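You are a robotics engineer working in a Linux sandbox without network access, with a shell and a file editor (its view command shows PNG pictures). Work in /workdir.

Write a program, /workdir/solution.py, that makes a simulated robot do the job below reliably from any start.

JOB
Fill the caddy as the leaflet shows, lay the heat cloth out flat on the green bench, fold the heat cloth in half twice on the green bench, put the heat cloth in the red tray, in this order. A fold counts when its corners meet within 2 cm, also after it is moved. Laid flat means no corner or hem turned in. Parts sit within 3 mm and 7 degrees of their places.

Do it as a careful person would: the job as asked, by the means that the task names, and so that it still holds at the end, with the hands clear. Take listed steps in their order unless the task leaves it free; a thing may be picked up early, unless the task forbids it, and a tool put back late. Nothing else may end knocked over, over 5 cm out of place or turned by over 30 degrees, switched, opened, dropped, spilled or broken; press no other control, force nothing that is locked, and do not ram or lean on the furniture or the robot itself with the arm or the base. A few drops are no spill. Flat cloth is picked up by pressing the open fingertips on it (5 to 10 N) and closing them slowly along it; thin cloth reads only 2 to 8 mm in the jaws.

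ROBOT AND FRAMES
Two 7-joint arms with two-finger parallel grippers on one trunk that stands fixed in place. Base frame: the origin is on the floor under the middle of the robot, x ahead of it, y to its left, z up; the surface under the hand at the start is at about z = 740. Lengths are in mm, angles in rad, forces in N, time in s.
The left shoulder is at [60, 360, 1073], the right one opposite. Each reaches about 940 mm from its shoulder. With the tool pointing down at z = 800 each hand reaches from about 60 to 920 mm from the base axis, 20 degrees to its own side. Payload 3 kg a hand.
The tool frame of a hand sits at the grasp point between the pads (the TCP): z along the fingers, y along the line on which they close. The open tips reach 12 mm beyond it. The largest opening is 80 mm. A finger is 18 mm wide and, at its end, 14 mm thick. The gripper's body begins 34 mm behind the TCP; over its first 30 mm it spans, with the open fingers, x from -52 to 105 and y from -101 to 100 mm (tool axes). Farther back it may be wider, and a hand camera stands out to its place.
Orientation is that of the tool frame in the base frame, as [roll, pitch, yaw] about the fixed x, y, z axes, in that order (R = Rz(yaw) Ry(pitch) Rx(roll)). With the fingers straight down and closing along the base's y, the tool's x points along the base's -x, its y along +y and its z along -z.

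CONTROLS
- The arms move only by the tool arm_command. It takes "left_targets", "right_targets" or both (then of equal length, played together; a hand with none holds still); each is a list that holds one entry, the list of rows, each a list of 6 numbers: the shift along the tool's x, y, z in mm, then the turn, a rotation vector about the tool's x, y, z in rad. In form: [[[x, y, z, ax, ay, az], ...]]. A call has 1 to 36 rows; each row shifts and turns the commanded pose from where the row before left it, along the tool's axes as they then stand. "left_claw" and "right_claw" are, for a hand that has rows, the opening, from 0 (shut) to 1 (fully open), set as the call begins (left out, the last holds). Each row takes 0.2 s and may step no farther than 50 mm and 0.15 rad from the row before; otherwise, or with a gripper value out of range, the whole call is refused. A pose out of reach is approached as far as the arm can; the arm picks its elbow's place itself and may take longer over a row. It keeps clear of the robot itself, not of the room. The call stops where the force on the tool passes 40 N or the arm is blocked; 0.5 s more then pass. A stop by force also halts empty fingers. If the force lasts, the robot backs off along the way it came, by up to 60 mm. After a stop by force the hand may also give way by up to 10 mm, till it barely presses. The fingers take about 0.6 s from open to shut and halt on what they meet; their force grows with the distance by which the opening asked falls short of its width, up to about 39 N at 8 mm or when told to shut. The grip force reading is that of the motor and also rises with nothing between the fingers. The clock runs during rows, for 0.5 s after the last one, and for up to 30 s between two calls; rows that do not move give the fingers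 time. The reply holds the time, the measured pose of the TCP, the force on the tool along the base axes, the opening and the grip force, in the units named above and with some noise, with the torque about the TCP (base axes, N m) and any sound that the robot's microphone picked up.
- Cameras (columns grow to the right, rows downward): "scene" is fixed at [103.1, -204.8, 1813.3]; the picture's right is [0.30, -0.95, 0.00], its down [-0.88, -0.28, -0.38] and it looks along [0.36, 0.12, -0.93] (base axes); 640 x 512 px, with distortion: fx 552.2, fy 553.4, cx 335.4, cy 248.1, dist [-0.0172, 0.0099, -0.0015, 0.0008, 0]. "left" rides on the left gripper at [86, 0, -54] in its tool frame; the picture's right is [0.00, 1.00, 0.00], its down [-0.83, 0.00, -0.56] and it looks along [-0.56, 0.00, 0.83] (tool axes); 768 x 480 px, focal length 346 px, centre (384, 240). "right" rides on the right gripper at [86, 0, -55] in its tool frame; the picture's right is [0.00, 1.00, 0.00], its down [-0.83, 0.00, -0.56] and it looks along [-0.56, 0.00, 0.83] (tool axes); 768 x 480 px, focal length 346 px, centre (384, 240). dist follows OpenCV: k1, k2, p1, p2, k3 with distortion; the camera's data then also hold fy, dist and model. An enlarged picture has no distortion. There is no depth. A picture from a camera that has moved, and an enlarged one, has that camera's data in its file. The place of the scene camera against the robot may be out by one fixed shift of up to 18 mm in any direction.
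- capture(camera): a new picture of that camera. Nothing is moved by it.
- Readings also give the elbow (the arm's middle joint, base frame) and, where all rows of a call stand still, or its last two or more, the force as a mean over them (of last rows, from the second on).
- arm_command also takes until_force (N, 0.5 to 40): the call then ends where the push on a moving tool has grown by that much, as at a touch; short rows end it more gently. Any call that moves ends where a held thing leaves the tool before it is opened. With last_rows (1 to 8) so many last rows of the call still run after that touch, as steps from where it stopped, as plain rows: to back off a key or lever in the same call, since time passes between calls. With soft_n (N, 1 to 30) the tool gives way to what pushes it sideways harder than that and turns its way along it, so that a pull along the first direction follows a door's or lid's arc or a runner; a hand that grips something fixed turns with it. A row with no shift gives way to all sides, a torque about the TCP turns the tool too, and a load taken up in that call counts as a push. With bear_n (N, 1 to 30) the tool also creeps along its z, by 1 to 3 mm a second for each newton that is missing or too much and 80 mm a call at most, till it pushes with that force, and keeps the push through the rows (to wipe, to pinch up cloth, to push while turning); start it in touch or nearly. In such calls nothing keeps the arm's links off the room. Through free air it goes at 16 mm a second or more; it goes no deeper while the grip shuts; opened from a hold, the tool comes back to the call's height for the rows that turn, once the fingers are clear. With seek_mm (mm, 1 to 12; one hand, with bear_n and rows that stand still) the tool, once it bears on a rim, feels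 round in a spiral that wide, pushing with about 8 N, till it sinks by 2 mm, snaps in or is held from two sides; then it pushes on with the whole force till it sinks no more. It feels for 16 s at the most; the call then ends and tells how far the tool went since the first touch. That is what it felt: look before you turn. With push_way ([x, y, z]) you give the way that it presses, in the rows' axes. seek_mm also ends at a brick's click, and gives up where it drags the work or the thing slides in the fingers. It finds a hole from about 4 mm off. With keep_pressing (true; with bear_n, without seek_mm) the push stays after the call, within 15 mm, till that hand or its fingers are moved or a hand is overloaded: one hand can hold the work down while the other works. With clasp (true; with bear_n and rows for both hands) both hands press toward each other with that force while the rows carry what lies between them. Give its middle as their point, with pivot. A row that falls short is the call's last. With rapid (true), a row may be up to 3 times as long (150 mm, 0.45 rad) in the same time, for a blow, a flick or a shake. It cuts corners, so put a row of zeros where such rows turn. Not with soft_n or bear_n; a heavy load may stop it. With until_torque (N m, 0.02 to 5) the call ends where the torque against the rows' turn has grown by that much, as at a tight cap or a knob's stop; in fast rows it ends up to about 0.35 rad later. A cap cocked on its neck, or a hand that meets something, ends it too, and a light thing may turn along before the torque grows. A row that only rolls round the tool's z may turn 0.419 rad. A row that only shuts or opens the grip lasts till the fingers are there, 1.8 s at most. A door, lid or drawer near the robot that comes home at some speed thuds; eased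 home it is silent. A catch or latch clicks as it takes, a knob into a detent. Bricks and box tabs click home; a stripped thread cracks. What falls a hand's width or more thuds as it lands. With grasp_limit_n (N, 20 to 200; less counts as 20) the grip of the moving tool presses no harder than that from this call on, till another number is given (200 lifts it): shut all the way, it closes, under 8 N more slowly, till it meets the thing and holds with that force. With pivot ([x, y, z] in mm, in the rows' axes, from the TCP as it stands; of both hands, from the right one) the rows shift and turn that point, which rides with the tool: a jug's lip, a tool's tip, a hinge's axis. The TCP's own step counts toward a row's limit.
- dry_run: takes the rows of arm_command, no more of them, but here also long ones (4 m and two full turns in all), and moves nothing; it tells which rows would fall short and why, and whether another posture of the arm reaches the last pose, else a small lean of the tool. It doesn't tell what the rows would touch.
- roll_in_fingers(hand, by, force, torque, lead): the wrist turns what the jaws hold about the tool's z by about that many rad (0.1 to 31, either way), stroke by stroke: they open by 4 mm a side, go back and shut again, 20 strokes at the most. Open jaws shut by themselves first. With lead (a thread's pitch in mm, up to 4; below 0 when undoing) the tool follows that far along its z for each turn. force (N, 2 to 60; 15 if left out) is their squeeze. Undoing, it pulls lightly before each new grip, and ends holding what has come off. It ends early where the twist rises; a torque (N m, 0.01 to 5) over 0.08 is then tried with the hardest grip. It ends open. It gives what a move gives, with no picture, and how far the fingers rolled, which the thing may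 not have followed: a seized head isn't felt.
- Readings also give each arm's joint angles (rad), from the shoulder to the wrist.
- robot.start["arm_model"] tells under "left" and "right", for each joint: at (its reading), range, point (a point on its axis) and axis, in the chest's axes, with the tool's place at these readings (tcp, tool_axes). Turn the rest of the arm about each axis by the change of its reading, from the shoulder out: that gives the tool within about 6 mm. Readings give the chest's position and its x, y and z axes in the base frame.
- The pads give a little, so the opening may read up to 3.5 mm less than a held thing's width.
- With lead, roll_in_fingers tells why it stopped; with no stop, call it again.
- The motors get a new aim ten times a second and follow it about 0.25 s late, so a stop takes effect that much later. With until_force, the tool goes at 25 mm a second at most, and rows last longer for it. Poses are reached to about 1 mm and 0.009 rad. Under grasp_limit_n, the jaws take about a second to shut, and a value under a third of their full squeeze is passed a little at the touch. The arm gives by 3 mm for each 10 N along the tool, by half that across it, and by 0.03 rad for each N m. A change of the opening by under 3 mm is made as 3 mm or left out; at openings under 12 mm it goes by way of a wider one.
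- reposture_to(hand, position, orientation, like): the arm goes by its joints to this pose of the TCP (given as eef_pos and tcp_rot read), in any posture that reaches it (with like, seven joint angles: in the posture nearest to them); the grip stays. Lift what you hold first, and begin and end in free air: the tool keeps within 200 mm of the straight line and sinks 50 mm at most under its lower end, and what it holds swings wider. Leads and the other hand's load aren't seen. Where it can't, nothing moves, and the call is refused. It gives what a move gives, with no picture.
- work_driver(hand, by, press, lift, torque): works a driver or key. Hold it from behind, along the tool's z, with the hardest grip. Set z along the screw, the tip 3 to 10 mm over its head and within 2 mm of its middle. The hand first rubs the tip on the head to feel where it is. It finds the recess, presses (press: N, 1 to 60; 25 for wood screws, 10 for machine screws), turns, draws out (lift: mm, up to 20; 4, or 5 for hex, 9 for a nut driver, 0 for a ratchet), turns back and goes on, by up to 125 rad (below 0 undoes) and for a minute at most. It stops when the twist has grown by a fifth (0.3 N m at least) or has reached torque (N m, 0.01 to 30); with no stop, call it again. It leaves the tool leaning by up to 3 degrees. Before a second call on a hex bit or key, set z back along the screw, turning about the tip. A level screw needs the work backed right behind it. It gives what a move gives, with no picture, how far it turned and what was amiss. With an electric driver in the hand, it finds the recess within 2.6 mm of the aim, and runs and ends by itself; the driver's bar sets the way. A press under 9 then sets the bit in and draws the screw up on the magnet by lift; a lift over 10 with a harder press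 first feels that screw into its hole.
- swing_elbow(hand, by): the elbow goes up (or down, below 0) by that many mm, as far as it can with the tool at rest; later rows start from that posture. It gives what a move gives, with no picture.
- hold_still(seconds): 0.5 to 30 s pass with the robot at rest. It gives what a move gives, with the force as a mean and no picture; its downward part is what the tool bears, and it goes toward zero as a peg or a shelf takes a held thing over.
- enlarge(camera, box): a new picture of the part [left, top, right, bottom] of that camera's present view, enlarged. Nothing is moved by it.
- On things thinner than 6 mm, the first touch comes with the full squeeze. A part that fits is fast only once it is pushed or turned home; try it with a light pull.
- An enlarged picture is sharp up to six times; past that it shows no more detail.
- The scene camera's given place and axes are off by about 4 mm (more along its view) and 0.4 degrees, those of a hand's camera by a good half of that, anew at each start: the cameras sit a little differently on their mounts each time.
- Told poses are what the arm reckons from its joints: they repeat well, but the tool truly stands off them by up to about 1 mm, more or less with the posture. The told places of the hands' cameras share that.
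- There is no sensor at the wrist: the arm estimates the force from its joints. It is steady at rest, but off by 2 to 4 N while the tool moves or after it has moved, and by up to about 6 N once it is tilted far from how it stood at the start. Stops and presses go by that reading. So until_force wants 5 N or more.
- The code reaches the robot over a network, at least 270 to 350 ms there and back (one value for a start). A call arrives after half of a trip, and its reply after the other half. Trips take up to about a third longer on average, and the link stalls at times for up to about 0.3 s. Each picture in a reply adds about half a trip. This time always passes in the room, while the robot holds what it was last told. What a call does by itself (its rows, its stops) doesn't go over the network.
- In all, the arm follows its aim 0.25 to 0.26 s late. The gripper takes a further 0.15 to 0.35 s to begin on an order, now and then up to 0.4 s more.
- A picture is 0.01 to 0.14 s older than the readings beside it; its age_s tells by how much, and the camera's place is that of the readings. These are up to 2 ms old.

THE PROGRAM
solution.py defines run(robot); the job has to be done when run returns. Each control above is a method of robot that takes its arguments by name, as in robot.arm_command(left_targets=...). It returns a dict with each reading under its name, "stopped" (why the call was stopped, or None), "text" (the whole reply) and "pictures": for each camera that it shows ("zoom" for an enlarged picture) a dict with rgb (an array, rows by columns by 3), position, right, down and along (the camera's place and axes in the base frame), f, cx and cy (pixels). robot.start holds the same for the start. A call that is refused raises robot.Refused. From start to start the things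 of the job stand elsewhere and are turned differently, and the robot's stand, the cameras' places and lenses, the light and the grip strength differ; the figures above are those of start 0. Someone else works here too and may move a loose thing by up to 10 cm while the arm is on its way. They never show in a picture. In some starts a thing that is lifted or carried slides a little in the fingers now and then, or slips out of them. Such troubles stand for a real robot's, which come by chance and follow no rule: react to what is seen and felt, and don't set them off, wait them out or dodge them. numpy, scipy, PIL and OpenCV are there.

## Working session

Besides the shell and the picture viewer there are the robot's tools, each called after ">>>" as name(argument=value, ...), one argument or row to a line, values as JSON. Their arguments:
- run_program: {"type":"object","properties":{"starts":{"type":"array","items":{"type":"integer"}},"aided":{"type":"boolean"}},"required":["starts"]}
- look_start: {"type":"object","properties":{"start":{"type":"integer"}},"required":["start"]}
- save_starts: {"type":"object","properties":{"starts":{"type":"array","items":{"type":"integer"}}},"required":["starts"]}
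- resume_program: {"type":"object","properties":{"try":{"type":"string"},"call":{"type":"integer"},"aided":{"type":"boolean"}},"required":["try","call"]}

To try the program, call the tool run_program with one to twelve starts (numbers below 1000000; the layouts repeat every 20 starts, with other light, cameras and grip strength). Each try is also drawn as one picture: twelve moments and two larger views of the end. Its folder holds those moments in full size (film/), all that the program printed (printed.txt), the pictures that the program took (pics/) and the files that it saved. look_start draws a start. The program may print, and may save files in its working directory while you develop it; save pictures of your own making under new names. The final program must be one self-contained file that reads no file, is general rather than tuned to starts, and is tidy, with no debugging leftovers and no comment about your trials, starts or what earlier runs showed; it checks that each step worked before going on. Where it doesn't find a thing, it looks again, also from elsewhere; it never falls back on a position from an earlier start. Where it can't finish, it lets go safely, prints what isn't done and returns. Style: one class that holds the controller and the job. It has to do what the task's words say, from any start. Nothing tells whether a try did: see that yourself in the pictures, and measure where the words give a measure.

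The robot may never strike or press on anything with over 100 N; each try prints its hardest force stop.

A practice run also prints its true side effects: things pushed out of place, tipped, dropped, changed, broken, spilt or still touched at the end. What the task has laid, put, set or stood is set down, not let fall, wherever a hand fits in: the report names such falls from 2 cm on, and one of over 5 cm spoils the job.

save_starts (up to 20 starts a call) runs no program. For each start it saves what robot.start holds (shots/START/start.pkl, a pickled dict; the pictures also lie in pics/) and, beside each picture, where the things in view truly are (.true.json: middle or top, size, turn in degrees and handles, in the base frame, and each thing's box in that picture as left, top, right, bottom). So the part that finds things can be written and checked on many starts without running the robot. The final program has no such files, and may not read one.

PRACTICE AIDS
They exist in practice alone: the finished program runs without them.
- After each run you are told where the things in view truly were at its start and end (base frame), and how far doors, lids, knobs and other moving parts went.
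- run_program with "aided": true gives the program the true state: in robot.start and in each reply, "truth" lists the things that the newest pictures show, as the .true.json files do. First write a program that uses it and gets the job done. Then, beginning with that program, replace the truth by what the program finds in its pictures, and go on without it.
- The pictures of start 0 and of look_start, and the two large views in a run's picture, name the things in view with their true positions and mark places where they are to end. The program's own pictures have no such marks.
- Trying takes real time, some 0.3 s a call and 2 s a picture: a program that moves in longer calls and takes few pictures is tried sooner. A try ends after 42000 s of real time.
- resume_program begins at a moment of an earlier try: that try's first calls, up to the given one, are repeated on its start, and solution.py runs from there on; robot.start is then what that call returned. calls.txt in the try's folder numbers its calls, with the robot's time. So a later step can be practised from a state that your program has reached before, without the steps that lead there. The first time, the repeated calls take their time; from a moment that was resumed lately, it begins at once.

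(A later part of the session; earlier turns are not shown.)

```bash
cd /workdir && cat src/70_fold.py dev/hooks.py dev/run_all.py build.sh
```

```text
    # ------------------------------------------------------------ folding the cloth

    def lay_folded(self, paths):
        """Lift the cloth, let it come to rest, and lay it down. False if it was lost or the way was barred."""
        for first, last, step, rest in ((None, -6, 15, 0), (-6, -4, 25, 4), (-4, -2, 35, 0), (-2, None, 18, 0)):
            arrived = self.move({hand: path[first:last] for hand, path in paths.items()}, step=step, rest=rest)
            self.note('folding', [self.width(h) for h in paths], self.truth())
            if last and not (arrived and all(map(self.has_cloth, paths))):
                self.put_cloth_down()
                return False
        return True

    def halve(self, cloth):
        """Make the first fold: lift the cloth by its middle line and lay the hanging halves down together.

        Gives the pose at which it was laid, which points at the crease, and the direction along the
        crease in which the upper layer has its sharper corner. None if it failed.
        """
        hands, corners = list(SHOULDERS), fit_quadrangle(cloth.outline)
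        plan = self.approach(halving_plans(corners, self.obstacles()))
        self.show(cloth, plan, 'HALVE')
        if plan is None:
            return None
        area = np.vstack([ring(1.0, 40, square=True)[0], (0, 0)]) * (CLOTH / 4 + 45, CLOTH / 2) - (45, 0)
        angles = self.line()[1] + np.add.outer((0, -20, 20, -45, 45, -70, 70, 90), (0, 180)).ravel()
        for place in resting_places(self.free_room, area, angles, (500, -70)):
            paths = halving_paths(plan.poses, place)
            if all(strain(hand, path).max() < 0 and clearance(path[2:], 40, self.obstacles()).min() > 8
                   for hand, path in paths.items()) and self.can_follow(paths):
                break
        else:
            return None
        diagonal = turned(max(corners[:2] - corners[2:], key=norm), wrap(place[2] - self.line()[1], 180) - place[2])
        self.note('halve to', place, diagonal)
        if len(self.pinch(plan.poses, dict.fromkeys(hands, 4))) < 2:
            self.release(hands)
            return None
        if not self.lay_folded({hand: path[:7] for hand, path in paths.items()}):
            return None
        self.grip(hands, 30, rows=2)
        self.move({hand: path[7] for hand, path in paths.items()}, step=5)
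        self.grip(hands, 0, rows=2)
        self.move({hand: path[8:] for hand, path in paths.items()}, step=3, rest=2)
        self.note('ironed', [(self.pose(h)[2].round(1), self.force(h)) for h in hands], self.truth())
        self.rise(hands)
        return place, place[2] - 90 * np.sign(diagonal.prod())

    def quarter(self, cloth, crease, lead):
        """Make the second fold, with one hand at the first crease, where a pinch takes both layers.

        It ends beside the tray's own place and points at it. Gives the plan, or None if it failed.
        """
        def room_at(cells):
            return np.minimum(self.free_room(cells), gap(box(self.tray_home, (-115, -115), (115, 115)), cells))

        middle, inward = side_toward(fit_quadrangle(cloth.outline), crease)
        lead = bearing(across(inward) * np.sign(across(inward) @ heading(lead)))
        area = np.vstack([turned(ring(CLOTH / 4, 24, square=True)[0], 45), (0, 0), (-160, 0), (-190, 0)])
        places = resting_places(room_at, area, self.tray_home[2] - np.array([75, 60, 90, 45, 105, 30, 120]),
                                placed((80, 285), self.tray_home))
        plan = self.approach(quartering_plans(middle, inward, lead, places, self.obstacles()))
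        self.show(cloth, plan, 'QUARTER')
        if plan is None:
            return None
        hand, = plan.poses
        self.note('quarter to', plan.place, 'lead', lead, hand, plan.poses[hand], plan.path[-1])
        if not self.pinch(plan.poses, {hand: 10}) or not 3.1 < self.width(hand) < 6.5:
            self.release([hand])
            return None
        if not self.lay_folded({hand: plan.path[:8]}):
            return None
        self.move({hand: plan.path[8:]}, step=4, rest=3)
        self.release([hand], 18)
        self.note('quartered', self.truth())
        return plan

    def is_folded(self, cloth, length):
        """Whether the cloth is a neat rectangle of half its width and the given length."""
        corners = fit_quadrangle(cloth.outline)
        sides = np.sort(norm(np.roll(corners, -1, 0) - corners))
        self.note('FOLDED', length, sides, KDTree(cloth.outline).query(corners)[0], self.truth())
        self.show(cloth, None, f'{sides.round()}')
        return bool(np.all(np.abs(sides - np.repeat((CLOTH / 2, length), 2) - 3) < 25))

    def stow(self, cloth, angle, twist):
        """Take the folded cloth by the fin at its closed corner, and draw it over the rim into the tray."""
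        corners = fit_quadrangle(cloth.outline)
        corner, outward = corners[(corners @ heading(angle)).argmax()], -side_toward(corners, angle + twist)[1]
        angle = bearing(outward) - twist
        foot = corner - heading(angle - twist) * 19 - outward * 14
        self.note('fin', foot, 'corner', corner, 'angle', angle)
        plans = []
        for turn in range(-450, 451, 180):
            grip = tool_pose(foot, BENCH + 17.5, bearing(outward) + turn)
            path = stowing_path(grip, angle, self.tray)
            plans.append(Record(poses={'right': grip + np.r_[outward * 12, -1.5, 0, 0, 0]}, path=path, grip=grip,
                                pinches={'right': Record(place=foot, along=bearing(outward) + 90, opening=36)},
                                cost=strain('right', path).max() + 0.3 * np.abs(path[:, 3] - 45).max()))
        plan = self.approach(sorted(plans, key=lambda plan: plan.cost)[:2])
        self.show(cloth, plan, 'STOW')
        if plan is None:
            return False
        pose = plan.poses['right']
        if self.move({'right': pose + (0, 0, 25, 0, 0, 0)}, step=20) and self.move({'right': pose}, step=5, rest=2):
            self.note('fin view', self.nv + 1); self.look('right', at(pose, BENCH + 10), 75)
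            for opening, back in ((24, 5), (13, 10)):
                self.move({'right': pose - np.r_[outward * back, 0, 0, 0, 0]}, step=3, opening=opening, rest=1)
            self.move({'right': plan.grip}, step=3, rest=1)
            self.grip(['right'], 0, rows=2)
            self.note('fin held', self.width('right'), self.truth(), 'view', self.nv + 1); self.look('right', at(pose, BENCH + 10), 75)
        drawn = (self.has_cloth('right') and self.width('right') > 3.1 and self.move({'right': plan.path[:-1]}, step=16)
                 and self.has_cloth('right') and self.move({'right': plan.path[-1]}, step=6, rest=1))
        self.note('drawn', drawn, self.width('right'), self.truth(), plan.path[-1])
        self.release(['right'], 18)
        return drawn

    def slide_tray(self, goal):
        """Push the tray sideways to a place, by its left wall, with the open fingers."""
        shift = turned(goal[:2] - self.tray[:2], -self.tray[2])[1]
        if abs(shift) < 15:
            return
        way = np.sign(shift)
        start, end, clear = (tool_pose(placed((0, 113 - 11 * way + y), self.tray), BENCH + 26, self.tray[2] + 90)
                             for y in (-20 * way, shift, shift - 8 * way))
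        self.park('left')
        self.reach('right', raised(start, 830), 950, 70)
        if self.move({'right': start}, step=5, until_force=10):
            self.move({'right': [end, clear]}, step=8)
        self.rise(['right'])
        self.see_tray()
        self.note('tray', self.tray, goal)

    def fold_and_stow(self, cloth):
        """Fold the flat cloth twice and put it in the tray. False as soon as a step has gone wrong."""
        halved = self.halve(cloth)
        if halved is None:
            return False
        place, lead = halved
        cloth = self.see_cloth(place[:2])
        plan = self.is_folded(cloth, CLOTH) and self.quarter(cloth, place[2], lead)
        if not plan:
            return False
        self.slide_tray(self.tray_home)
        cloth = self.see_cloth(plan.place[:2])
        if not (self.is_folded(cloth, CLOTH / 2) and self.stow(cloth, plan.place[2], plan.twist)):
            return False
        self.see_tray()
        cloth = self.see_cloth(self.tray[:2])
        return self.is_folded(cloth, CLOTH / 2) and np.abs(turned(cloth.outline - self.tray[:2], -self.tray[2])).max() < 118

    def tidy_cloth(self):
        """Spread the cloth, fold it twice and put it in the tray. After a mishap, spread it anew."""
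        self.see_tray()
        for hand in SHOULDERS:
            self.align_camera(hand)
        self.see_tray()
        self.tray_home = self.tray
        for attempt in range(5):
            if work_square(self.free_room, self.obstacles())[1] < 32:
                self.slide_tray(placed((0, -90), self.tray_home))
            self.square, room = work_square(self.free_room, self.obstacles())
            self.note('square', self.square, room, self.tray, 'ATTEMPT', attempt)
            cloth = self.spread_cloth(24)
            save_state(self)
            if self.fold_and_stow(cloth):
                return
        raise Unfinished('the cloth is not folded and in the tray')


# ---- dev hooks (not in the final file)
import os, pickle, time, traceback
np.set_printoptions(precision=2, suppress=True, linewidth=200)
def _note(self, *a):
    with open('log.txt', 'a') as f: f.write(f"[{self.readings['t']:.0f}] " + ' '.join(str(np.round(x, 2) if isinstance(x, (float, np.floating)) else x) for x in a).replace('array', '').replace('np.float64', '') + '\n')
Job.note = _note
def _trace(name, show=lambda s, r, a: ''):
    f = getattr(Job, name)
    def g(self, *a, **k):
        r = f(self, *a, **k); t = show(self, r, a)
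        if t is not None: self.note(name, t)
        return r
    setattr(Job, name, g)
def _odd(s, r, a):
    extra = [l for l in s.readings['text'].split('\n') if not l.startswith(('t:', 'left_', 'right_', 'stops so far', 'chest', 'left joints', 'right joints'))]
    if r is False and 'as much as was asked' not in str(extra): return (extra, [(h, s.pose(h).round(), np.atleast_2d(a[0][h])[-1].round()) for h in a[0]])
_trace('move', _odd)
_trace('can_follow', lambda s, r, a: None if r else 'no')
_trace('reset_posture')
_look = Job.look
def _keep(self, hand, *a, **k):
    v = _look(self, hand, *a, **k); self.nv = getattr(self, 'nv', 0) + 1
    os.makedirs('views', exist_ok=True)
    pickle.dump(dict(png=cv2.imencode('.png', v.rgb.astype(np.uint8))[1], hand=hand, told=v.told, focal=v.focal, centre=v.centre, cast=v.cast, err=self.cameras[hand].error,
                     pose=self.pose(hand), poses={h: self.pose(h) for h in SHOULDERS}, width=self.width(hand), t=self.readings['t'], truth=getattr(self.robot, 'last_truth', None),
                     known={k: getattr(self, k, None) for k in ('caddy', 'leaflet', 'bench', 'tray')}), open(f'views/{self.nv:03d}.pkl', 'wb'))
    return v
Job.look = _keep
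class Spy:
    def __init__(s, robot): s.r = robot; s.last_truth = None; s.Refused = robot.Refused; s.start = robot.start
    def __getattr__(s, n):
        f = getattr(s.r, n)
        def g(**k):
            r = f(**k)
            if n in ('capture', 'enlarge') and r.get('truth') is not None: s.last_truth = r['truth']
            return r
        return g
def ortho(cloth):
    pts = at(cloth.cells, BENCH + np.where(cloth.mask, cv2.GaussianBlur(cloth.heights, (0, 0), 2), 1.5))
    v = cloth.views[-1]; im = sample(v, v.rgb, pts); free = sample(v, v.free, pts) > 0.99
    for v in cloth.views[:-1]:
        im[~free] = sample(v, v.rgb, pts)[~free]; free |= sample(v, v.free, pts) > 0.99
    im = im * 170 / np.percentile(im[cloth.mask].max(-1), 80)
    return np.ascontiguousarray(np.clip(im, 0, 255).astype(np.uint8)[::-1, ::-1])
def _show(self, cloth, plan, tag=''):
    os.makedirs('steps', exist_ok=True); self.ns = getattr(self, 'ns', 0) + 1
    im = ortho(cloth); n = im.shape[0]
    px = lambda p: tuple(int(round(n - 1 - a)) for a in ((np.asarray(p)[:2] - cloth.cells[0, 0]) / 1.25)[::-1])
    truth = [t for t in (getattr(self.robot, 'last_truth', None) or []) if 'own_corners' in t]
    pickle.dump(dict(cloth={k: v for k, v in vars(cloth).items() if k not in ('views', 'cells')}, origin=cloth.cells[0, 0], shape=cloth.cells.shape, im=cv2.imencode('.jpg', im, [1, 95])[1], truth=truth and truth[0],
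                     plan=plan, view=self.nv, t=self.readings['t'], known={k: getattr(self, k, None) for k in ('caddy', 'leaflet', 'bench', 'tray', 'square')}), open(f'steps/{self.ns:02d}.pkl', 'wb'))
    for t in truth:
        for i, c in enumerate(t['own_corners']): cv2.circle(im, px(c), 3, (0, 255, 255), -1); cv2.putText(im, str(i), px(np.array(c[:2]) + (4, -4)), 0, 0.6, (0, 255, 255), 2)
    for hand, p in (plan.pinches.items() if plan else []):
        d = across(heading(p.along)) * p.opening / 2
        cv2.line(im, px(p.place - d), px(p.place + d), (255, 0, 255) if hand == 'left' else (255, 255, 0), 2)
    if hasattr(plan, 'stroke'):
        cv2.arrowedLine(im, px(plan.poses[plan.hand]), px(plan.poses[plan.hand] + plan.stroke), (255, 0, 255) if plan.hand == 'left' else (255, 255, 0), 2)
        for h, p in plan.pinches.items(): cv2.circle(im, px(p.place), 6, (255, 0, 255) if h == 'left' else (255, 255, 0), 1)
    cv2.putText(im, f"{self.ns} t{self.readings['t']:.0f} {cloth.share:.2f} {tag}", (4, 20), 0, 0.7, (255, 255, 255), 2)
    cv2.imwrite(f'steps/{self.ns:02d}.png', im[..., ::-1])
    self.note('STEP', self.ns, truth and np.round(truth[0]['own_corners']).tolist(), plan and {h: (p.round(), round(plan.pinches[h].opening)) for h, p in plan.poses.items()})
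Job.show = _show
def save_state(job): pickle.dump({k: v for k, v in vars(job).items() if k not in ('robot', 'readings')}, open('state.pkl', 'wb'))
def restore(robot, src):
    job = Job(Spy(robot)); n = os.getcwd().split('start')[-1]
    vars(job).update(pickle.load(open(f'/workdir/runs/{src}_start{n}/state.pkl', 'rb'))); job.nv = job.ns = 0; job.parking['right'][1] = max(job.tray[1] - 60, -480)
    return job
def guarded(job, f):
    try: f(job)
    except Unfinished as e: job.note('UNFINISHED', e)
    except Exception: job.note(traceback.format_exc()); print('CRASH')
    job.note('end')
def corners_now(job):
    job.robot.capture(camera='left')
    t = [t for t in job.robot.last_truth if 'own_corners' in t]
    return np.array(t[0]['own_corners']) if t else None
_trace('grip', lambda s, r, a: (s.readings['stopped'], [(h, s.pose(h)[:3], s.force(h), s.width(h)) for h in a[0]]) if s.readings['stopped'] else None)
def _truth(self):
    t = [t for t in (self.robot.capture(camera='scene').get('truth') or []) if 'own_corners' in t] if self.robot.start.get('truth') else []
    if not t: return None
    c = np.array(t[0]['own_corners']); d = sorted(round(float(norm(a - b))) for a, b in combinations(c, 2))
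    if d[-1] < 120 or d[1] < 60: return (c - c[0] * (1, 1, 0) - (0, 0, 741)).astype(int).tolist() if d[-1] < 120 else '', d[-1:] if d[-1] < 120 else d[:2]
    return c.astype(int).tolist(), d
Job.truth = _truth
def body(job):
    job.fill_caddy(); save_state(job); job.note('CADDY DONE')
    job.tidy_cloth(); job.note('ALL DONE')
def run(robot): guarded(Job(Spy(robot)), body)
#!/bin/bash
# build.sh [dev-run-file]
cd /workdir
if [ -n "$1" ]; then cat src/*.py dev/hooks.py dev/$1.py > solution.py; else cat src/*.py src/final/run.py > solution.py; fi
python -m py_compile solution.py && wc -l solution.py
```

```bash
cd /workdir && cat src/20_hand.py src/40_control.py
```

```text
# ---------------------------------------------------------------- the hand and its ways
# A tool pose is (x, y, z, yaw, pitch, roll). With all angles zero the fingers point down, close
# along y, and the camera is on the robot's side. Pitch leans the wrist away from the camera.

DOWN = Rotation.from_euler('y', 180, degrees=True)
SHOULDERS = {'left': np.array([60.0, 360.0, 1073.0]), 'right': np.array([60.0, -360.0, 1073.0])}
OTHER = {'left': 'right', 'right': 'left'}
WRIST_REACH = (292.0, 768.0)
OUTWARD = {'left': -90.0, 'right': 90.0}  # yaws at which the hands face each other, cameras outward
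LEAFLET_TOP = BENCH + 265
CARRY = HOLE_FLOOR + TUBE.height + 28  # height at which the foot of a part clears all others


def orientation(poses):
    return Rotation.from_euler('ZYX', np.asarray(poses, float)[..., 3:], degrees=True) * DOWN


def tool_pose(place, height, yaw=0.0, pitch=0.0, roll=0.0):
    return np.array([place[0], place[1], height, yaw, pitch, roll], float)


def raised(poses, height):
    poses = np.array(poses, float)
    poses[..., 2] = height
    return poses


def pose_with(point, place, pose):
    """The pose, shifted so that a point of the tool's frame comes to a place."""
    return np.r_[place - orientation(pose).apply(point), pose[3:]]


def rows_between(poses):
    """The rows of a command that leads through the poses."""
    turns = orientation(poses)
    back = turns[:-1].inv()
    return np.hstack([back.apply(np.diff(poses[:, :3], axis=0)), (back * turns[1:]).as_rotvec()]).tolist()


def wrist_offset(hand, poses):
    """From the shoulder to the wrist."""
    return poses[..., :3] - 210 * orientation(poses).apply(UP) - SHOULDERS[hand]


def strain(hand, poses):
    """How far poses go beyond the arm's easy range, in mm of reach or degrees of twist."""
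    offset = wrist_offset(hand, poses)
    twist = (poses[..., 3] - bearing(offset.T)) * (1 if hand == 'left' else -1)
    return np.max([WRIST_REACH[0] - norm(offset), norm(offset) - WRIST_REACH[1], -200 - twist, twist - 110], 0)


def within_reach(hand, poses):
    """The poses, shifted toward or away from the shoulder as far as the arm needs it."""
    offset = wrist_offset(hand, poses)
    low, high = (np.sqrt(np.maximum(limit ** 2 - offset[:, 2] ** 2, 0)) for limit in WRIST_REACH)
    level = norm(offset[:, :2])
    poses = poses.copy()
    poses[:, :2] += unit(offset[:, :2]) * (np.clip(level, low, high) - level)[:, None]
    return poses


def clearance(poses, opening, points, closing=False):
    """For each pose, how near the hand comes to any of the points; negative where it covers one."""
    half, inner = opening / 2, -1e3 if closing else opening / 2
    boxes = np.array([  # spans along the tool's x, sideways from its middle, and behind the TCP
        (-9, 9, inner, half + 14, -12, 6), (-9, 9, inner, half + 17, 6, 12), (-9, 9, inner, half + 21, 12, 17),
        (-10, 10, inner, half + 26, 17, 35), (-21, 21, -1e3, 101, 34, 100), (-27, 27, -1e3, 101, 55, 100),
        (-52, 0, -1e3, 17, 44, 100), (0, 80, -1e3, 17, 69, 100), (75, 106, -1e3, 16, 49, 100),
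        (-58, 58, -1e3, 58, 100, 280)], np.float32)
    poses = np.atleast_2d(poses)
    nearest = np.full(len(poses), 60.0)
    for index, (pose, axes) in enumerate(zip(poses, orientation(poses).as_matrix())):
        local = ((points - pose[:3]) @ axes * (1, 1, -1)).astype(np.float32)
        local[:, 1] = np.abs(local[:, 1])
        local = local[(np.abs(local[:, :2]).max(1) < 150) & (local[:, 2] > -50), None]
        if len(local):
            outside = np.maximum(boxes[:, ::2] - local, local - boxes[:, 1::2])
            nearest[index] = (norm(np.maximum(outside, 0)) + np.minimum(outside.max(-1), 0)).min()
    return nearest


def part_points(name, pose, foot=BENCH):
    """Points on the surface of an upright part."""
    part = PARTS[name]
    rim = placed(ring(part.radius, 16, part.square)[0], pose)
    top = part.height if name in TUBE_COLOURS else part.band[1]
    layers = [at(rim, foot + height) for height in np.arange(top, 20, -9)]
    return np.vstack(layers + [at([pose] * 3, foot + np.linspace(top, part.height, 3))])


def caddy_points(pose):
    return at(placed(grid((-85, -55), (86, 56), 10).reshape(-1, 2), pose), CADDY_TOP)


def leaflet_points(pose):
    points = grid((0, -216), (193, 217), 12).reshape(-1, 2)
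    heights = np.interp(points[:, 0], (0, 136, 160, 193), (BENCH + 15, LEAFLET_TOP, LEAFLET_TOP, BENCH + 15))
    return at(placed(points, pose), heights)


def tray_points(pose):
    return at(placed(ring(115, 80, square=True)[0], pose), BENCH + 30)


def grip_options(name, pose, height, pitch, shift, opening, points):
    """The tool poses within reach that hold a standing part, with the room that each leaves."""
    yaws = pose[2] + np.arange(-450, 451, 90 if PARTS[name].square else 5)
    poses = np.column_stack([at(pose[:2] + heading(yaws) * shift, height), yaws, 0 * yaws + pitch, 0 * yaws])
    strains = np.maximum(strain('left', poses), strain('left', poses + (0, 0, 70, 0, 0, 0)))
    poses, strains = poses[strains < 0], strains[strains < 0]
    room = clearance(poses, opening, points[norm(points[:, :2] - pose[:2]) < 230]) if len(poses) else strains
    return poses, room, 0.02 * np.maximum(strains + 30, 0)


def plan_transfers(name, start, goal, floor, points):
    """Ways to take a part from one pose to another, best first.

    The hand keeps its lean, so that the part stays upright. A deep grip holds best; where neighbours
    leave no room for it, it is higher or off centre, or ends a little above the floor of the hole.
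    """
    part = PARTS[name]
    shifts, drops = ((0, -4, 4), (0, 6, 12, 16) if floor > BENCH else (0,)) if part.square else ((0,), (0,))
    plans = []
    for grip, pitch, shift, drop in product(part.grips, range(-30, 31, 10), shifts, drops):
        base = 0.15 * (grip - part.grips[0]) + max(0.04 * pitch, -0.08 * pitch) + 0.2 * abs(shift) + 0.13 * drop
        if len(plans) >= 8 and base > sorted(plan.cost for plan in plans)[7]:
            continue
        picks, pick_room, pick_cost = grip_options(name, start, BENCH + grip, pitch, shift,
                                                   2 * part.radius + 14, points)
        places, room, cost = grip_options(name, goal, floor + drop + grip, pitch, shift, 2 * part.radius + 3, points)
        pick_cost = pick_cost + 0.06 * np.maximum(12 - pick_room, 0) ** 2 + 1e3 * (pick_room < 2)
        cost = cost + 0.25 * np.maximum(3 - room, 0) ** 2 + 1e3 * (room < -4)
        costs = base + pick_cost[:, None] + cost + 0.003 * np.abs(picks[:, 3:4] - places[:, 3])
        if costs.size and costs.min() < 1e3:
            pick, place = np.unravel_index(costs.argmin(), costs.shape)
            plans.append(Record(pick=picks[pick], place=places[place], shift=shift, drop=drop, cost=costs.min(),
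                                room=(pick_room[pick], room[place]), carry=CARRY + grip))
    return sorted(plans, key=lambda plan: plan.cost)[:8]


def plan_rightings(name, pose, points):
    """Ways to grip a part that lies, best first, each with the pitch at which the hand sets it down.

    A hand that leans far enough can stand the part up; the arm does that best with a lean to its side.
    Otherwise it only takes the part to a better place.
    """
    part = PARTS[name]
    middle, plans = part.band[1] / 2, []
    for turn, pitch, share in product(range(-540, 541, 180), (-27, -14, 0, 15, 30, 50), (0.45, 0.6, 0.75)):
        place = placed((2 * middle * share - middle, 0), pose)
        pick = tool_pose(place, BENCH + 17 - 2 * (pitch == 0), pose[2] + turn, pitch)
        upright = pitch == (-27 if turn % 360 else 50) and 2 * middle * share > 36
        askew = abs(pick[3] - bearing(place - SHOULDERS['left'][:2]) + 60)
        if strain('left', raised([pick] * 2, (pick[2], 960))).max() > 0 or (abs(pitch) > 20 and askew > 80):
            continue
        room = clearance(pick, 2 * part.radius + 16, points)[0]
        if room > 2:
            foot = at(placed((-middle, 0), pose), BENCH + part.radius) if upright else at(place, BENCH)
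            plans.append(Record(pick=pick, foot=foot, upright=upright,
                                pitch=pitch + upright * (90 if turn % 360 else -90),
                                cost=0.1 * abs(2 * middle * share - 65) + 0.02 * askew - min(room, 12) - 8 * upright))
    return sorted(plans, key=lambda plan: plan.cost)[:8]


class Unfinished(Exception):
    """A step of the job could not be done."""


class Job:
    """The controller of both arms, and the job that it does with them."""

    def __init__(self, robot):
        self.robot = robot
        self.readings = robot.hold_still(seconds=0.5)
        self.cameras = {hand: self.camera_on(hand) for hand in SHOULDERS}
        self.parking = {'left': tool_pose((400, 330), 1080, -40), 'right': tool_pose((400, -350), 1080, 20)}
        self.bench = self.leaflet = self.tray = self.caddy = self.covered = self.square = None
        self.loose = []    # parts that stand on the bench
        self.seated = []   # parts that stand in the caddy
        self.failures = []  # poses of parts, and of the tool, at which a part could not be taken

    # ------------------------------------------------------------ moving

    def pose(self, hand):
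        """The tool's pose, with its yaw counted on through the turns that the wrist has made."""
        turn = Rotation.from_euler('xyz', self.readings[hand + '_tcp_rot']) * DOWN.inv()
        pose = np.r_[self.readings[hand + '_eef_pos'], turn.as_euler('ZYX', degrees=True)]
        twist = np.degrees(self.readings[hand + '_joint angles'][6]) * (1 if hand == 'left' else -1)
        rough = bearing(wrist_offset(hand, pose)) + twist
        pose[3] = rough + wrap(pose[3] - rough)
        return pose

    def width(self, hand):
        return self.readings[hand + '_gripper_width']

    def force(self, hand):
        return np.array(self.readings[hand + '_wrist_force'])

    def steps(self, paths, step):
        """The hands' common way through their paths, as poses by row and hand. All end together."""
        ways = [np.vstack([self.pose(hand), path]) for hand, path in paths.items()]
        corners = np.stack([np.pad(way, ((max(map(len, ways)) - len(way), 0), (0, 0)), 'edge') for way in ways], 1)
        poses = [corners[0]]
        for start, end in zip(corners, corners[1:]):
            turn = (orientation(start).inv() * orientation(start + (end - start) / 100)).magnitude() * 100
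            count = max(norm(end[:, :3] - start[:, :3]).max() / step, turn.max() / 0.14, 0.5)
            poses.extend(np.linspace(start, end, int(np.ceil(count)) + 1)[1:])
        return np.array(poses)

    def move(self, paths, step=48.0, opening=None, rest=0, **options):
        """Lead each hand through its pose or list of poses. False if stopped or left short."""
        poses = self.steps(paths, step)
        poses = np.concatenate([poses] + [poses[-1:]] * rest)
        for first in range(0, len(poses) - 1, 36):
            command = dict(options)
            for index, hand in enumerate(paths):
                command[hand + '_targets'] = [rows_between(poses[first:first + 37, index])]
                if opening is not None:
                    command[hand + '_claw'] = (opening[hand] if isinstance(opening, dict) else opening) / 80
            self.readings = self.robot.arm_command(**command)
            goals = poses[first:first + 37][-1]
            missed = max(norm(self.pose(hand)[:3] - goal[:3]) for hand, goal in zip(paths, goals))
            if self.readings['stopped'] or missed > 12:
                return False
        return True

    def grip(self, hands, opening, rows=1, **options):
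        """Set the opening of hands that stand still, or with None keep it."""
        for hand in hands:
            options[hand + '_targets'] = [[[0.0] * 6] * rows]
            if opening is not None:
                options[hand + '_claw'] = opening / 80
        self.readings = self.robot.arm_command(**options)

    def can_follow(self, paths):
        """Whether the arms can go along these paths from where they are."""
        poses = self.steps(paths, 48.0)
        poses = poses[np.unique(np.linspace(0, len(poses) - 1, 37).astype(int))]
        rows = {hand + '_targets': [rows_between(poses[:, index])] for index, hand in enumerate(paths)}
        try:
            return 'every row is in reach' in self.robot.dry_run(**rows)['text']
        except self.robot.Refused:
            return False

    def way(self, hand, start, goal, height):
        """Poses that lead up to a height at least, across within reach, and down to a goal."""
        def slow_climb(pose, top):  # among the things on the bench the rows are short
            return [raised(pose, level) for level in np.arange(pose[2] + 22, min(top - 10, 930), 22)]

        ends = raised([start, goal], 0)
        ends[:, 2] = np.maximum([start[2], goal[2]], height)
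        count = 2 + int(max(norm(ends[1, :3] - ends[0, :3]) / 44, np.abs(ends[1, 3:] - ends[0, 3:]).sum() / 7.8))
        level = within_reach(hand, np.linspace(*ends, count))
        if self.leaflet is not None and height < LEAFLET_TOP + 40:
            if clearance(level, 60, leaflet_points(self.leaflet)).min() < 15:
                return self.way(hand, start, goal, height + 30)
        return np.vstack(slow_climb(start, ends[0, 2]) + [level] + slow_climb(goal, ends[1, 2])[::-1] + [goal])

    def travel(self, hand, goal, height, opening=None):
        """Go to a pose over the top of things, and come to rest there."""
        return self.move({hand: self.way(hand, self.pose(hand), goal, height)}, opening=opening, rest=1)

    def reach(self, hand, goal, height, opening=None):
        """Travel with an empty hand; where the arm jams, give it its usual posture and try again."""
        if not self.travel(hand, goal, height, opening):
            self.reset_posture(hand)
            if not self.travel(hand, goal, height, opening):
                raise Unfinished(f'the {hand} hand cannot get to {np.round(goal[:3])}')

    def reset_posture(self, hand):
        self.move({hand: within_reach(hand, raised([self.pose(hand)], max(self.pose(hand)[2], 1090)))})
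        home = tool_pose(SHOULDERS[hand] + (400, 0, 0), 1120)
        with suppress(self.robot.Refused):
            self.readings = self.robot.reposture_to(
                hand=hand, position=home[:3].tolist(), orientation=orientation(home).as_euler('xyz').tolist(),
                like=[0.1, 0.0, 0.1, 2.2, 0.0, 1.0, 0.2])

    # ------------------------------------------------------------ looking

    def tool(self, hand):
        return self.pose(hand)[:3], orientation(self.pose(hand))

    def camera_on(self, hand):
        """How a hand's camera sits on its tool."""
        view = make_view(self.robot.capture(camera=hand)['pictures'][hand], self.tool(hand), self.width(hand))
        tcp, turn = self.tool(hand)
        return Record(offset=turn.inv().apply(view.position - tcp), axes=turn.inv().as_matrix() @ view.axes,
                      focal=view.focal, centre=view.centre, size=np.array(view.rgb.shape[1::-1]),
                      error=np.zeros(6), cast=None)

    def look(self, hand, target=None, half=0.0):
        """A view of a hand's camera: all of it, or enlarged to a half width around a target."""
        camera, (tcp, turn) = self.cameras[hand], self.tool(hand)
        if target is None:
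            picture = self.robot.capture(camera=hand)['pictures'][hand]
        else:
            local = (turn.inv().apply(target - tcp) - camera.offset) @ camera.axes
            size = np.minimum(camera.size * half * camera.focal / local[2] / camera.size[1], camera.size / 2)
            middle = np.clip(camera.centre + camera.focal * local[:2] / local[2], size, camera.size - size)
            frame = np.r_[middle - size, middle + size].round().astype(int).tolist()
            picture = self.robot.enlarge(camera=hand, box=frame)['pictures']['zoom']
        view = make_view(picture, (tcp, turn), self.width(hand))
        view.cast = camera.cast
        mount(view, camera.error)
        return view

    def look_from(self, place, height, pitch=34.0, yaw=0.0, target=None, half=0.0, hand='left'):
        """A view with a hand's camera at a place; a pitch of 34 makes it look straight down."""
        self.park(OTHER[hand])
        pose = pose_with(self.cameras[hand].offset, at(place, height), tool_pose(place, 0, yaw, pitch))
        self.reach(hand, within_reach(hand, pose[None])[0], min(pose[2], 1060), opening=80)
        return self.look(hand, target, half)

    def park(self, hand):
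        """Take a hand out of the way; first straight away from the other one, if that is near."""
        pose, away = self.pose(hand), self.pose(hand)[:3] - self.pose(OTHER[hand])[:3]
        if norm(pose[:3] - self.parking[hand][:3]) > 20:
            if norm(away) < 230:
                aside = pose + np.r_[unit(away[:2]) * 100, 0, 0.4 * (OUTWARD[hand] - pose[3]), 0, 0]
                self.travel(hand, raised(aside, max(pose[2], 930)), 930)
            self.reach(hand, self.parking[hand], 1000, opening=80)

    def things(self, but=None):
        """Points on each thing that rises high above the bench."""
        return ([caddy_points(self.caddy), leaflet_points(self.leaflet)]
                + [part_points(part.name, part.pose) for part in self.loose if part is not but]
                + [part_points(part.name, self.hole_pose(part.hole), HOLE_FLOOR) for part in self.seated])

    def obstacles(self, but=None):
        return np.vstack(self.things(but) + [tray_points(self.tray)])
```

```bash
cd /workdir && sed -n 1,215p src/10_vision.py
```

```text
"""Fill the stringer caddy, spread the heat cloth, fold it twice and put it in the red tray.

Lengths are in mm and angles in degrees, in the robot's base frame, unless said otherwise.
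"""
from contextlib import suppress
from itertools import combinations, product
from types import SimpleNamespace as Record

import cv2
import numpy as np
from scipy.ndimage import binary_fill_holes, map_coordinates, minimum_filter1d
from scipy.optimize import least_squares
from scipy.spatial import KDTree
from scipy.spatial.transform import Rotation

BENCH = 740.0
UP = np.array([0.0, 0.0, 1.0])

# The caddy in its own frame: x along the rows, y toward the row of tubes.
CADDY_HALF = (85.0, 55.0)
CADDY_TOP = BENCH + 34
HOLE_FLOOR = BENCH + 8
TUBE_HOLES = [(-63.0, 28.0), (-21.0, 28.0), (21.0, 28.0), (63.0, 28.0)]
DOTS = [(x, 7.0) for x, _ in TUBE_HOLES]
CANDLE_HOLES = [(-60.0, -28.0), (-20.0, -28.0)]
BLOCK_HOLE = (19.0, -28.0)
GLUE_HOLE = (60.0, -28.0)
HOLE_RADII = [11.9] * 4 + [9.7, 9.7, 14.0, 14.9]
TUBE_COLOURS = ('red', 'black', 'blue', 'green')

# Per kind of part: the band of heights that shows its colour, and the heights to grip it at.
TUBE = Record(radius=11.1, height=114.0, band=(101.5, 113.2), grips=(90, 100, 108), square=False)
PARTS = {
    **{colour: TUBE for colour in TUBE_COLOURS},
    'candle': Record(radius=9.0, height=85.0, band=(0.0, 74.8), grips=(58, 65, 72), square=False),
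    'block': Record(radius=12.8, height=50.0, band=(0.3, 49.6), grips=(43, 46, 50), square=True),
    'glue': Record(radius=13.8, height=88.0, band=(0.0, 62.0), grips=(57, 61, 65), square=False),
}

# Ranges of log(red/green), log(blue/green) and log(green), each relative to the bench's own.
COLOURS = {
    'red': ((0.7, 9), (-0.17, 0.5), (-9, 9)),
    'black': ((0.02, 0.4), (0.05, 0.48), (-9, -0.15)),
    'blue': ((-0.5, 0.15), (0.48, 9), (-9, 9)),
    'green': ((-9, 0.02), (-9, -0.27), (-9, 9)),
    'candle': ((0.06, 0.36), (0.01, 0.38), (-0.6, 9)),
    'block': ((0.14, 0.45), (-0.25, 0.2), (-0.85, 9)),
    'glue': ((-9, -0.05), (0.38, 9), (-9, 9)),
    'wood': ((0.35, 0.75), (-0.42, -0.07), (-0.4, 9)),
    'paper': ((0.12, 0.38), (0.0, 0.28), (-0.45, 9)),
    'cloth': ((0.14, 0.62), (-0.35, 0.3), (-9, 9)),
    'bench': ((-0.22, 0.1), (-0.15, 0.27), (-9, 9)),
}


# ---------------------------------------------------------------- geometry

def heading(angle):
    """Level unit vector(s) at the given angle from the x axis."""
    a = np.radians(angle)
    return np.stack([np.cos(a), np.sin(a)], -1)


def bearing(vector):
    return np.degrees(np.arctan2(vector[1], vector[0]))


def wrap(angle, period=360):
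    return (angle + period / 2) % period - period / 2


def norm(vector):
    return np.linalg.norm(vector, axis=-1)


def unit(vector):
    return vector / np.maximum(norm(vector), 1e-9)[..., None]


def across(vector):
    """The level vector turned a quarter turn to the left."""
    return np.stack([-vector[..., 1], vector[..., 0]], -1)


def turned(points, angle):
    points = np.asarray(points, float)
    cos, sin = heading(angle)
    return points * cos + across(points) * sin


def placed(points, pose):
    """Points of a thing's own frame in the base frame, for its pose (x, y, angle)."""
    return turned(points, pose[2]) + np.asarray(pose[:2])


def at(points, height):
    points = np.asarray(points, float)[..., :2]
    return np.concatenate([points, np.broadcast_to(height, points.shape[:-1])[..., None]], -1)


def ring(radius, count=32, square=False):
    """Points on a circle or on a square (radius: a half side or two), and their outward normals."""
    if not square:
        normals = heading(np.arange(count) * 360 / count)
        return normals * radius, normals
    normals = np.repeat(heading(np.arange(4) * 90), count // 4, 0)
    along = np.tile(np.linspace(-0.85, 0.85, count // 4), 4)[:, None]
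    return (normals + across(normals) * along) * radius, normals


def box(pose, low, high):
    """The corners of a rectangle that is given in a pose's own frame."""
    return placed([low, (high[0], low[1]), high, (low[0], high[1])], pose)


def gap(corners, points):
    """How far points lie outside a convex polygon, by its sides; negative inside."""
    normals = unit(across(np.roll(corners, -1, 0) - corners))
    normals *= np.sign(((corners - corners.mean(0)) * normals).sum(1))[:, None]
    return (points[..., :2] @ normals.T - (corners * normals).sum(1)).max(-1)


def grid(low, high, step):
    xs, ys = np.arange(low[0], high[0], step), np.arange(low[1], high[1], step)
    return np.stack(np.meshgrid(xs, ys, indexing='ij'), -1).astype(float)


# ---------------------------------------------------------------- pictures

def tints(rgb):
    """Per pixel: log(red/green), log(blue/green) and log(green)."""
    log = np.log(cv2.GaussianBlur(rgb, (0, 0), 0.8) + 6)
    return np.dstack([log[..., 0] - log[..., 1], log[..., 2] - log[..., 1], log[..., 1]])


def make_view(picture, tool, opening):
    """A picture with its camera, and a mask of the pixels that the hand's own fingers leave free."""
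    rgb = picture['rgb'].astype(np.float32)
    axes = np.stack([picture['right'], picture['down'], picture['along']], 1).astype(float)
    view = Record(rgb=rgb, tints=tints(rgb), told=(np.array(picture['position'], float), axes),
                  focal=picture['f'], centre=np.array([picture['cx'], picture['cy']]) - 0.5,
                  free=np.ones(rgb.shape[:2], np.float32), cast=None, maps={})
    mount(view, np.zeros(6))
    section = [(-3, 15), (17, 15), (17, -7), (29, -23), (29, -40), (8, -40), (-3, -7)]
    for side in (-1, 1):
        finger = [(x, side * (opening / 2 + y), z) for x in (-13, 13) for y, z in section]
        hide(view, tool[0] + tool[1].apply(finger))
    return view


def hide(view, points):
    """Leave the part of a picture that a convex thing covers out of all measuring."""
    if ((points - view.position) @ view.axes[:, 2]).min() > 5:
        cv2.fillConvexPoly(view.free, cv2.convexHull(project(view, points).astype(np.int32)), 0)


def mount(view, error):
    """Set the camera's place from the told one and its mounting error (shift in mm, turn in rad)."""
    position, axes = view.told
    view.position = position + axes @ error[:3]
    view.axes = axes @ Rotation.from_rotvec(error[3:]).as_matrix()


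def project(view, points):
    local = (points - view.position) @ view.axes
    return view.centre + view.focal * local[..., :2] / np.maximum(local[..., 2:], 1.0)


def unproject(view, pixels, height):
    """Where the rays through the pixels meet the level plane at that height."""
    rays = at((pixels - view.centre) / view.focal, 1.0) @ view.axes.T
    reach = (height - view.position[2]) / np.minimum(rays[..., 2], -1e-3)
    return view.position[:2] + rays[..., :2] * reach[..., None]


def sample(view, image, points):
    """The image's values at points of the room; zero outside the picture."""
    pixels = project(view, points).astype(np.float32).reshape(-1, 2)
    padded = np.concatenate([pixels, np.zeros((-len(pixels) % 1024, 2), np.float32)])
    values = cv2.remap(image, padded.reshape(-1, 1024, 2), None, cv2.INTER_LINEAR)
    return values.reshape(len(padded), -1)[:len(pixels)].reshape(points.shape[:-1] + image.shape[2:])


def colour_cast(views):
    """The tints of the bench, which fills most of the work area, where it mirrors the sky least."""
    area = at(grid((380, -250), (700, 500), 6), BENCH)
    seen = np.concatenate([sample(v, v.tints, area)[sample(v, v.free, area) > 0.99] for v in views])
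    rough = np.median(seen[seen[:, 0] < np.percentile(seen[:, 0], 40)], 0)
    seen = seen[(np.abs(seen - rough) < (0.15, 0.3, 9)).all(1)]
    return np.median(seen[seen[:, 1] < np.percentile(seen[:, 1], 30)], 0)


def coloured(view, name):
    """Per pixel, from 0 to 1, how well it has the named colour."""
    if name not in view.maps:
        low, high = np.array(COLOURS[name]).T
        relative = view.tints - view.cast
        inside = np.minimum(relative - low, high - relative) / (0.06, 0.06, 0.2) + 0.5
        glare = (view.rgb[..., :2].min(-1) > 249) * (name in ('block', 'candle', 'cloth', 'paper'))
        view.maps[name] = np.clip(inside.min(-1), glare, 1).astype(np.float32)
    return view.maps[name]


def blend(views, name, points):
    """The mean match with a colour at the points over the views, and how many views see them."""
    seen = [sample(v, v.free, points) for v in views]
    total = sum(sample(v, coloured(v, name), points) * s for v, s in zip(views, seen))
    return total / np.maximum(sum(seen), 0.5), sum(seen)


def grown(mask, radius):
    """A mask grown by a radius in cells, or shrunk where that is negative."""
    if radius < 0:
        return ~grown(~mask, -radius)
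    return cv2.distanceTransform(np.uint8(~mask), cv2.DIST_L2, cv2.DIST_MASK_PRECISE) <= radius
```

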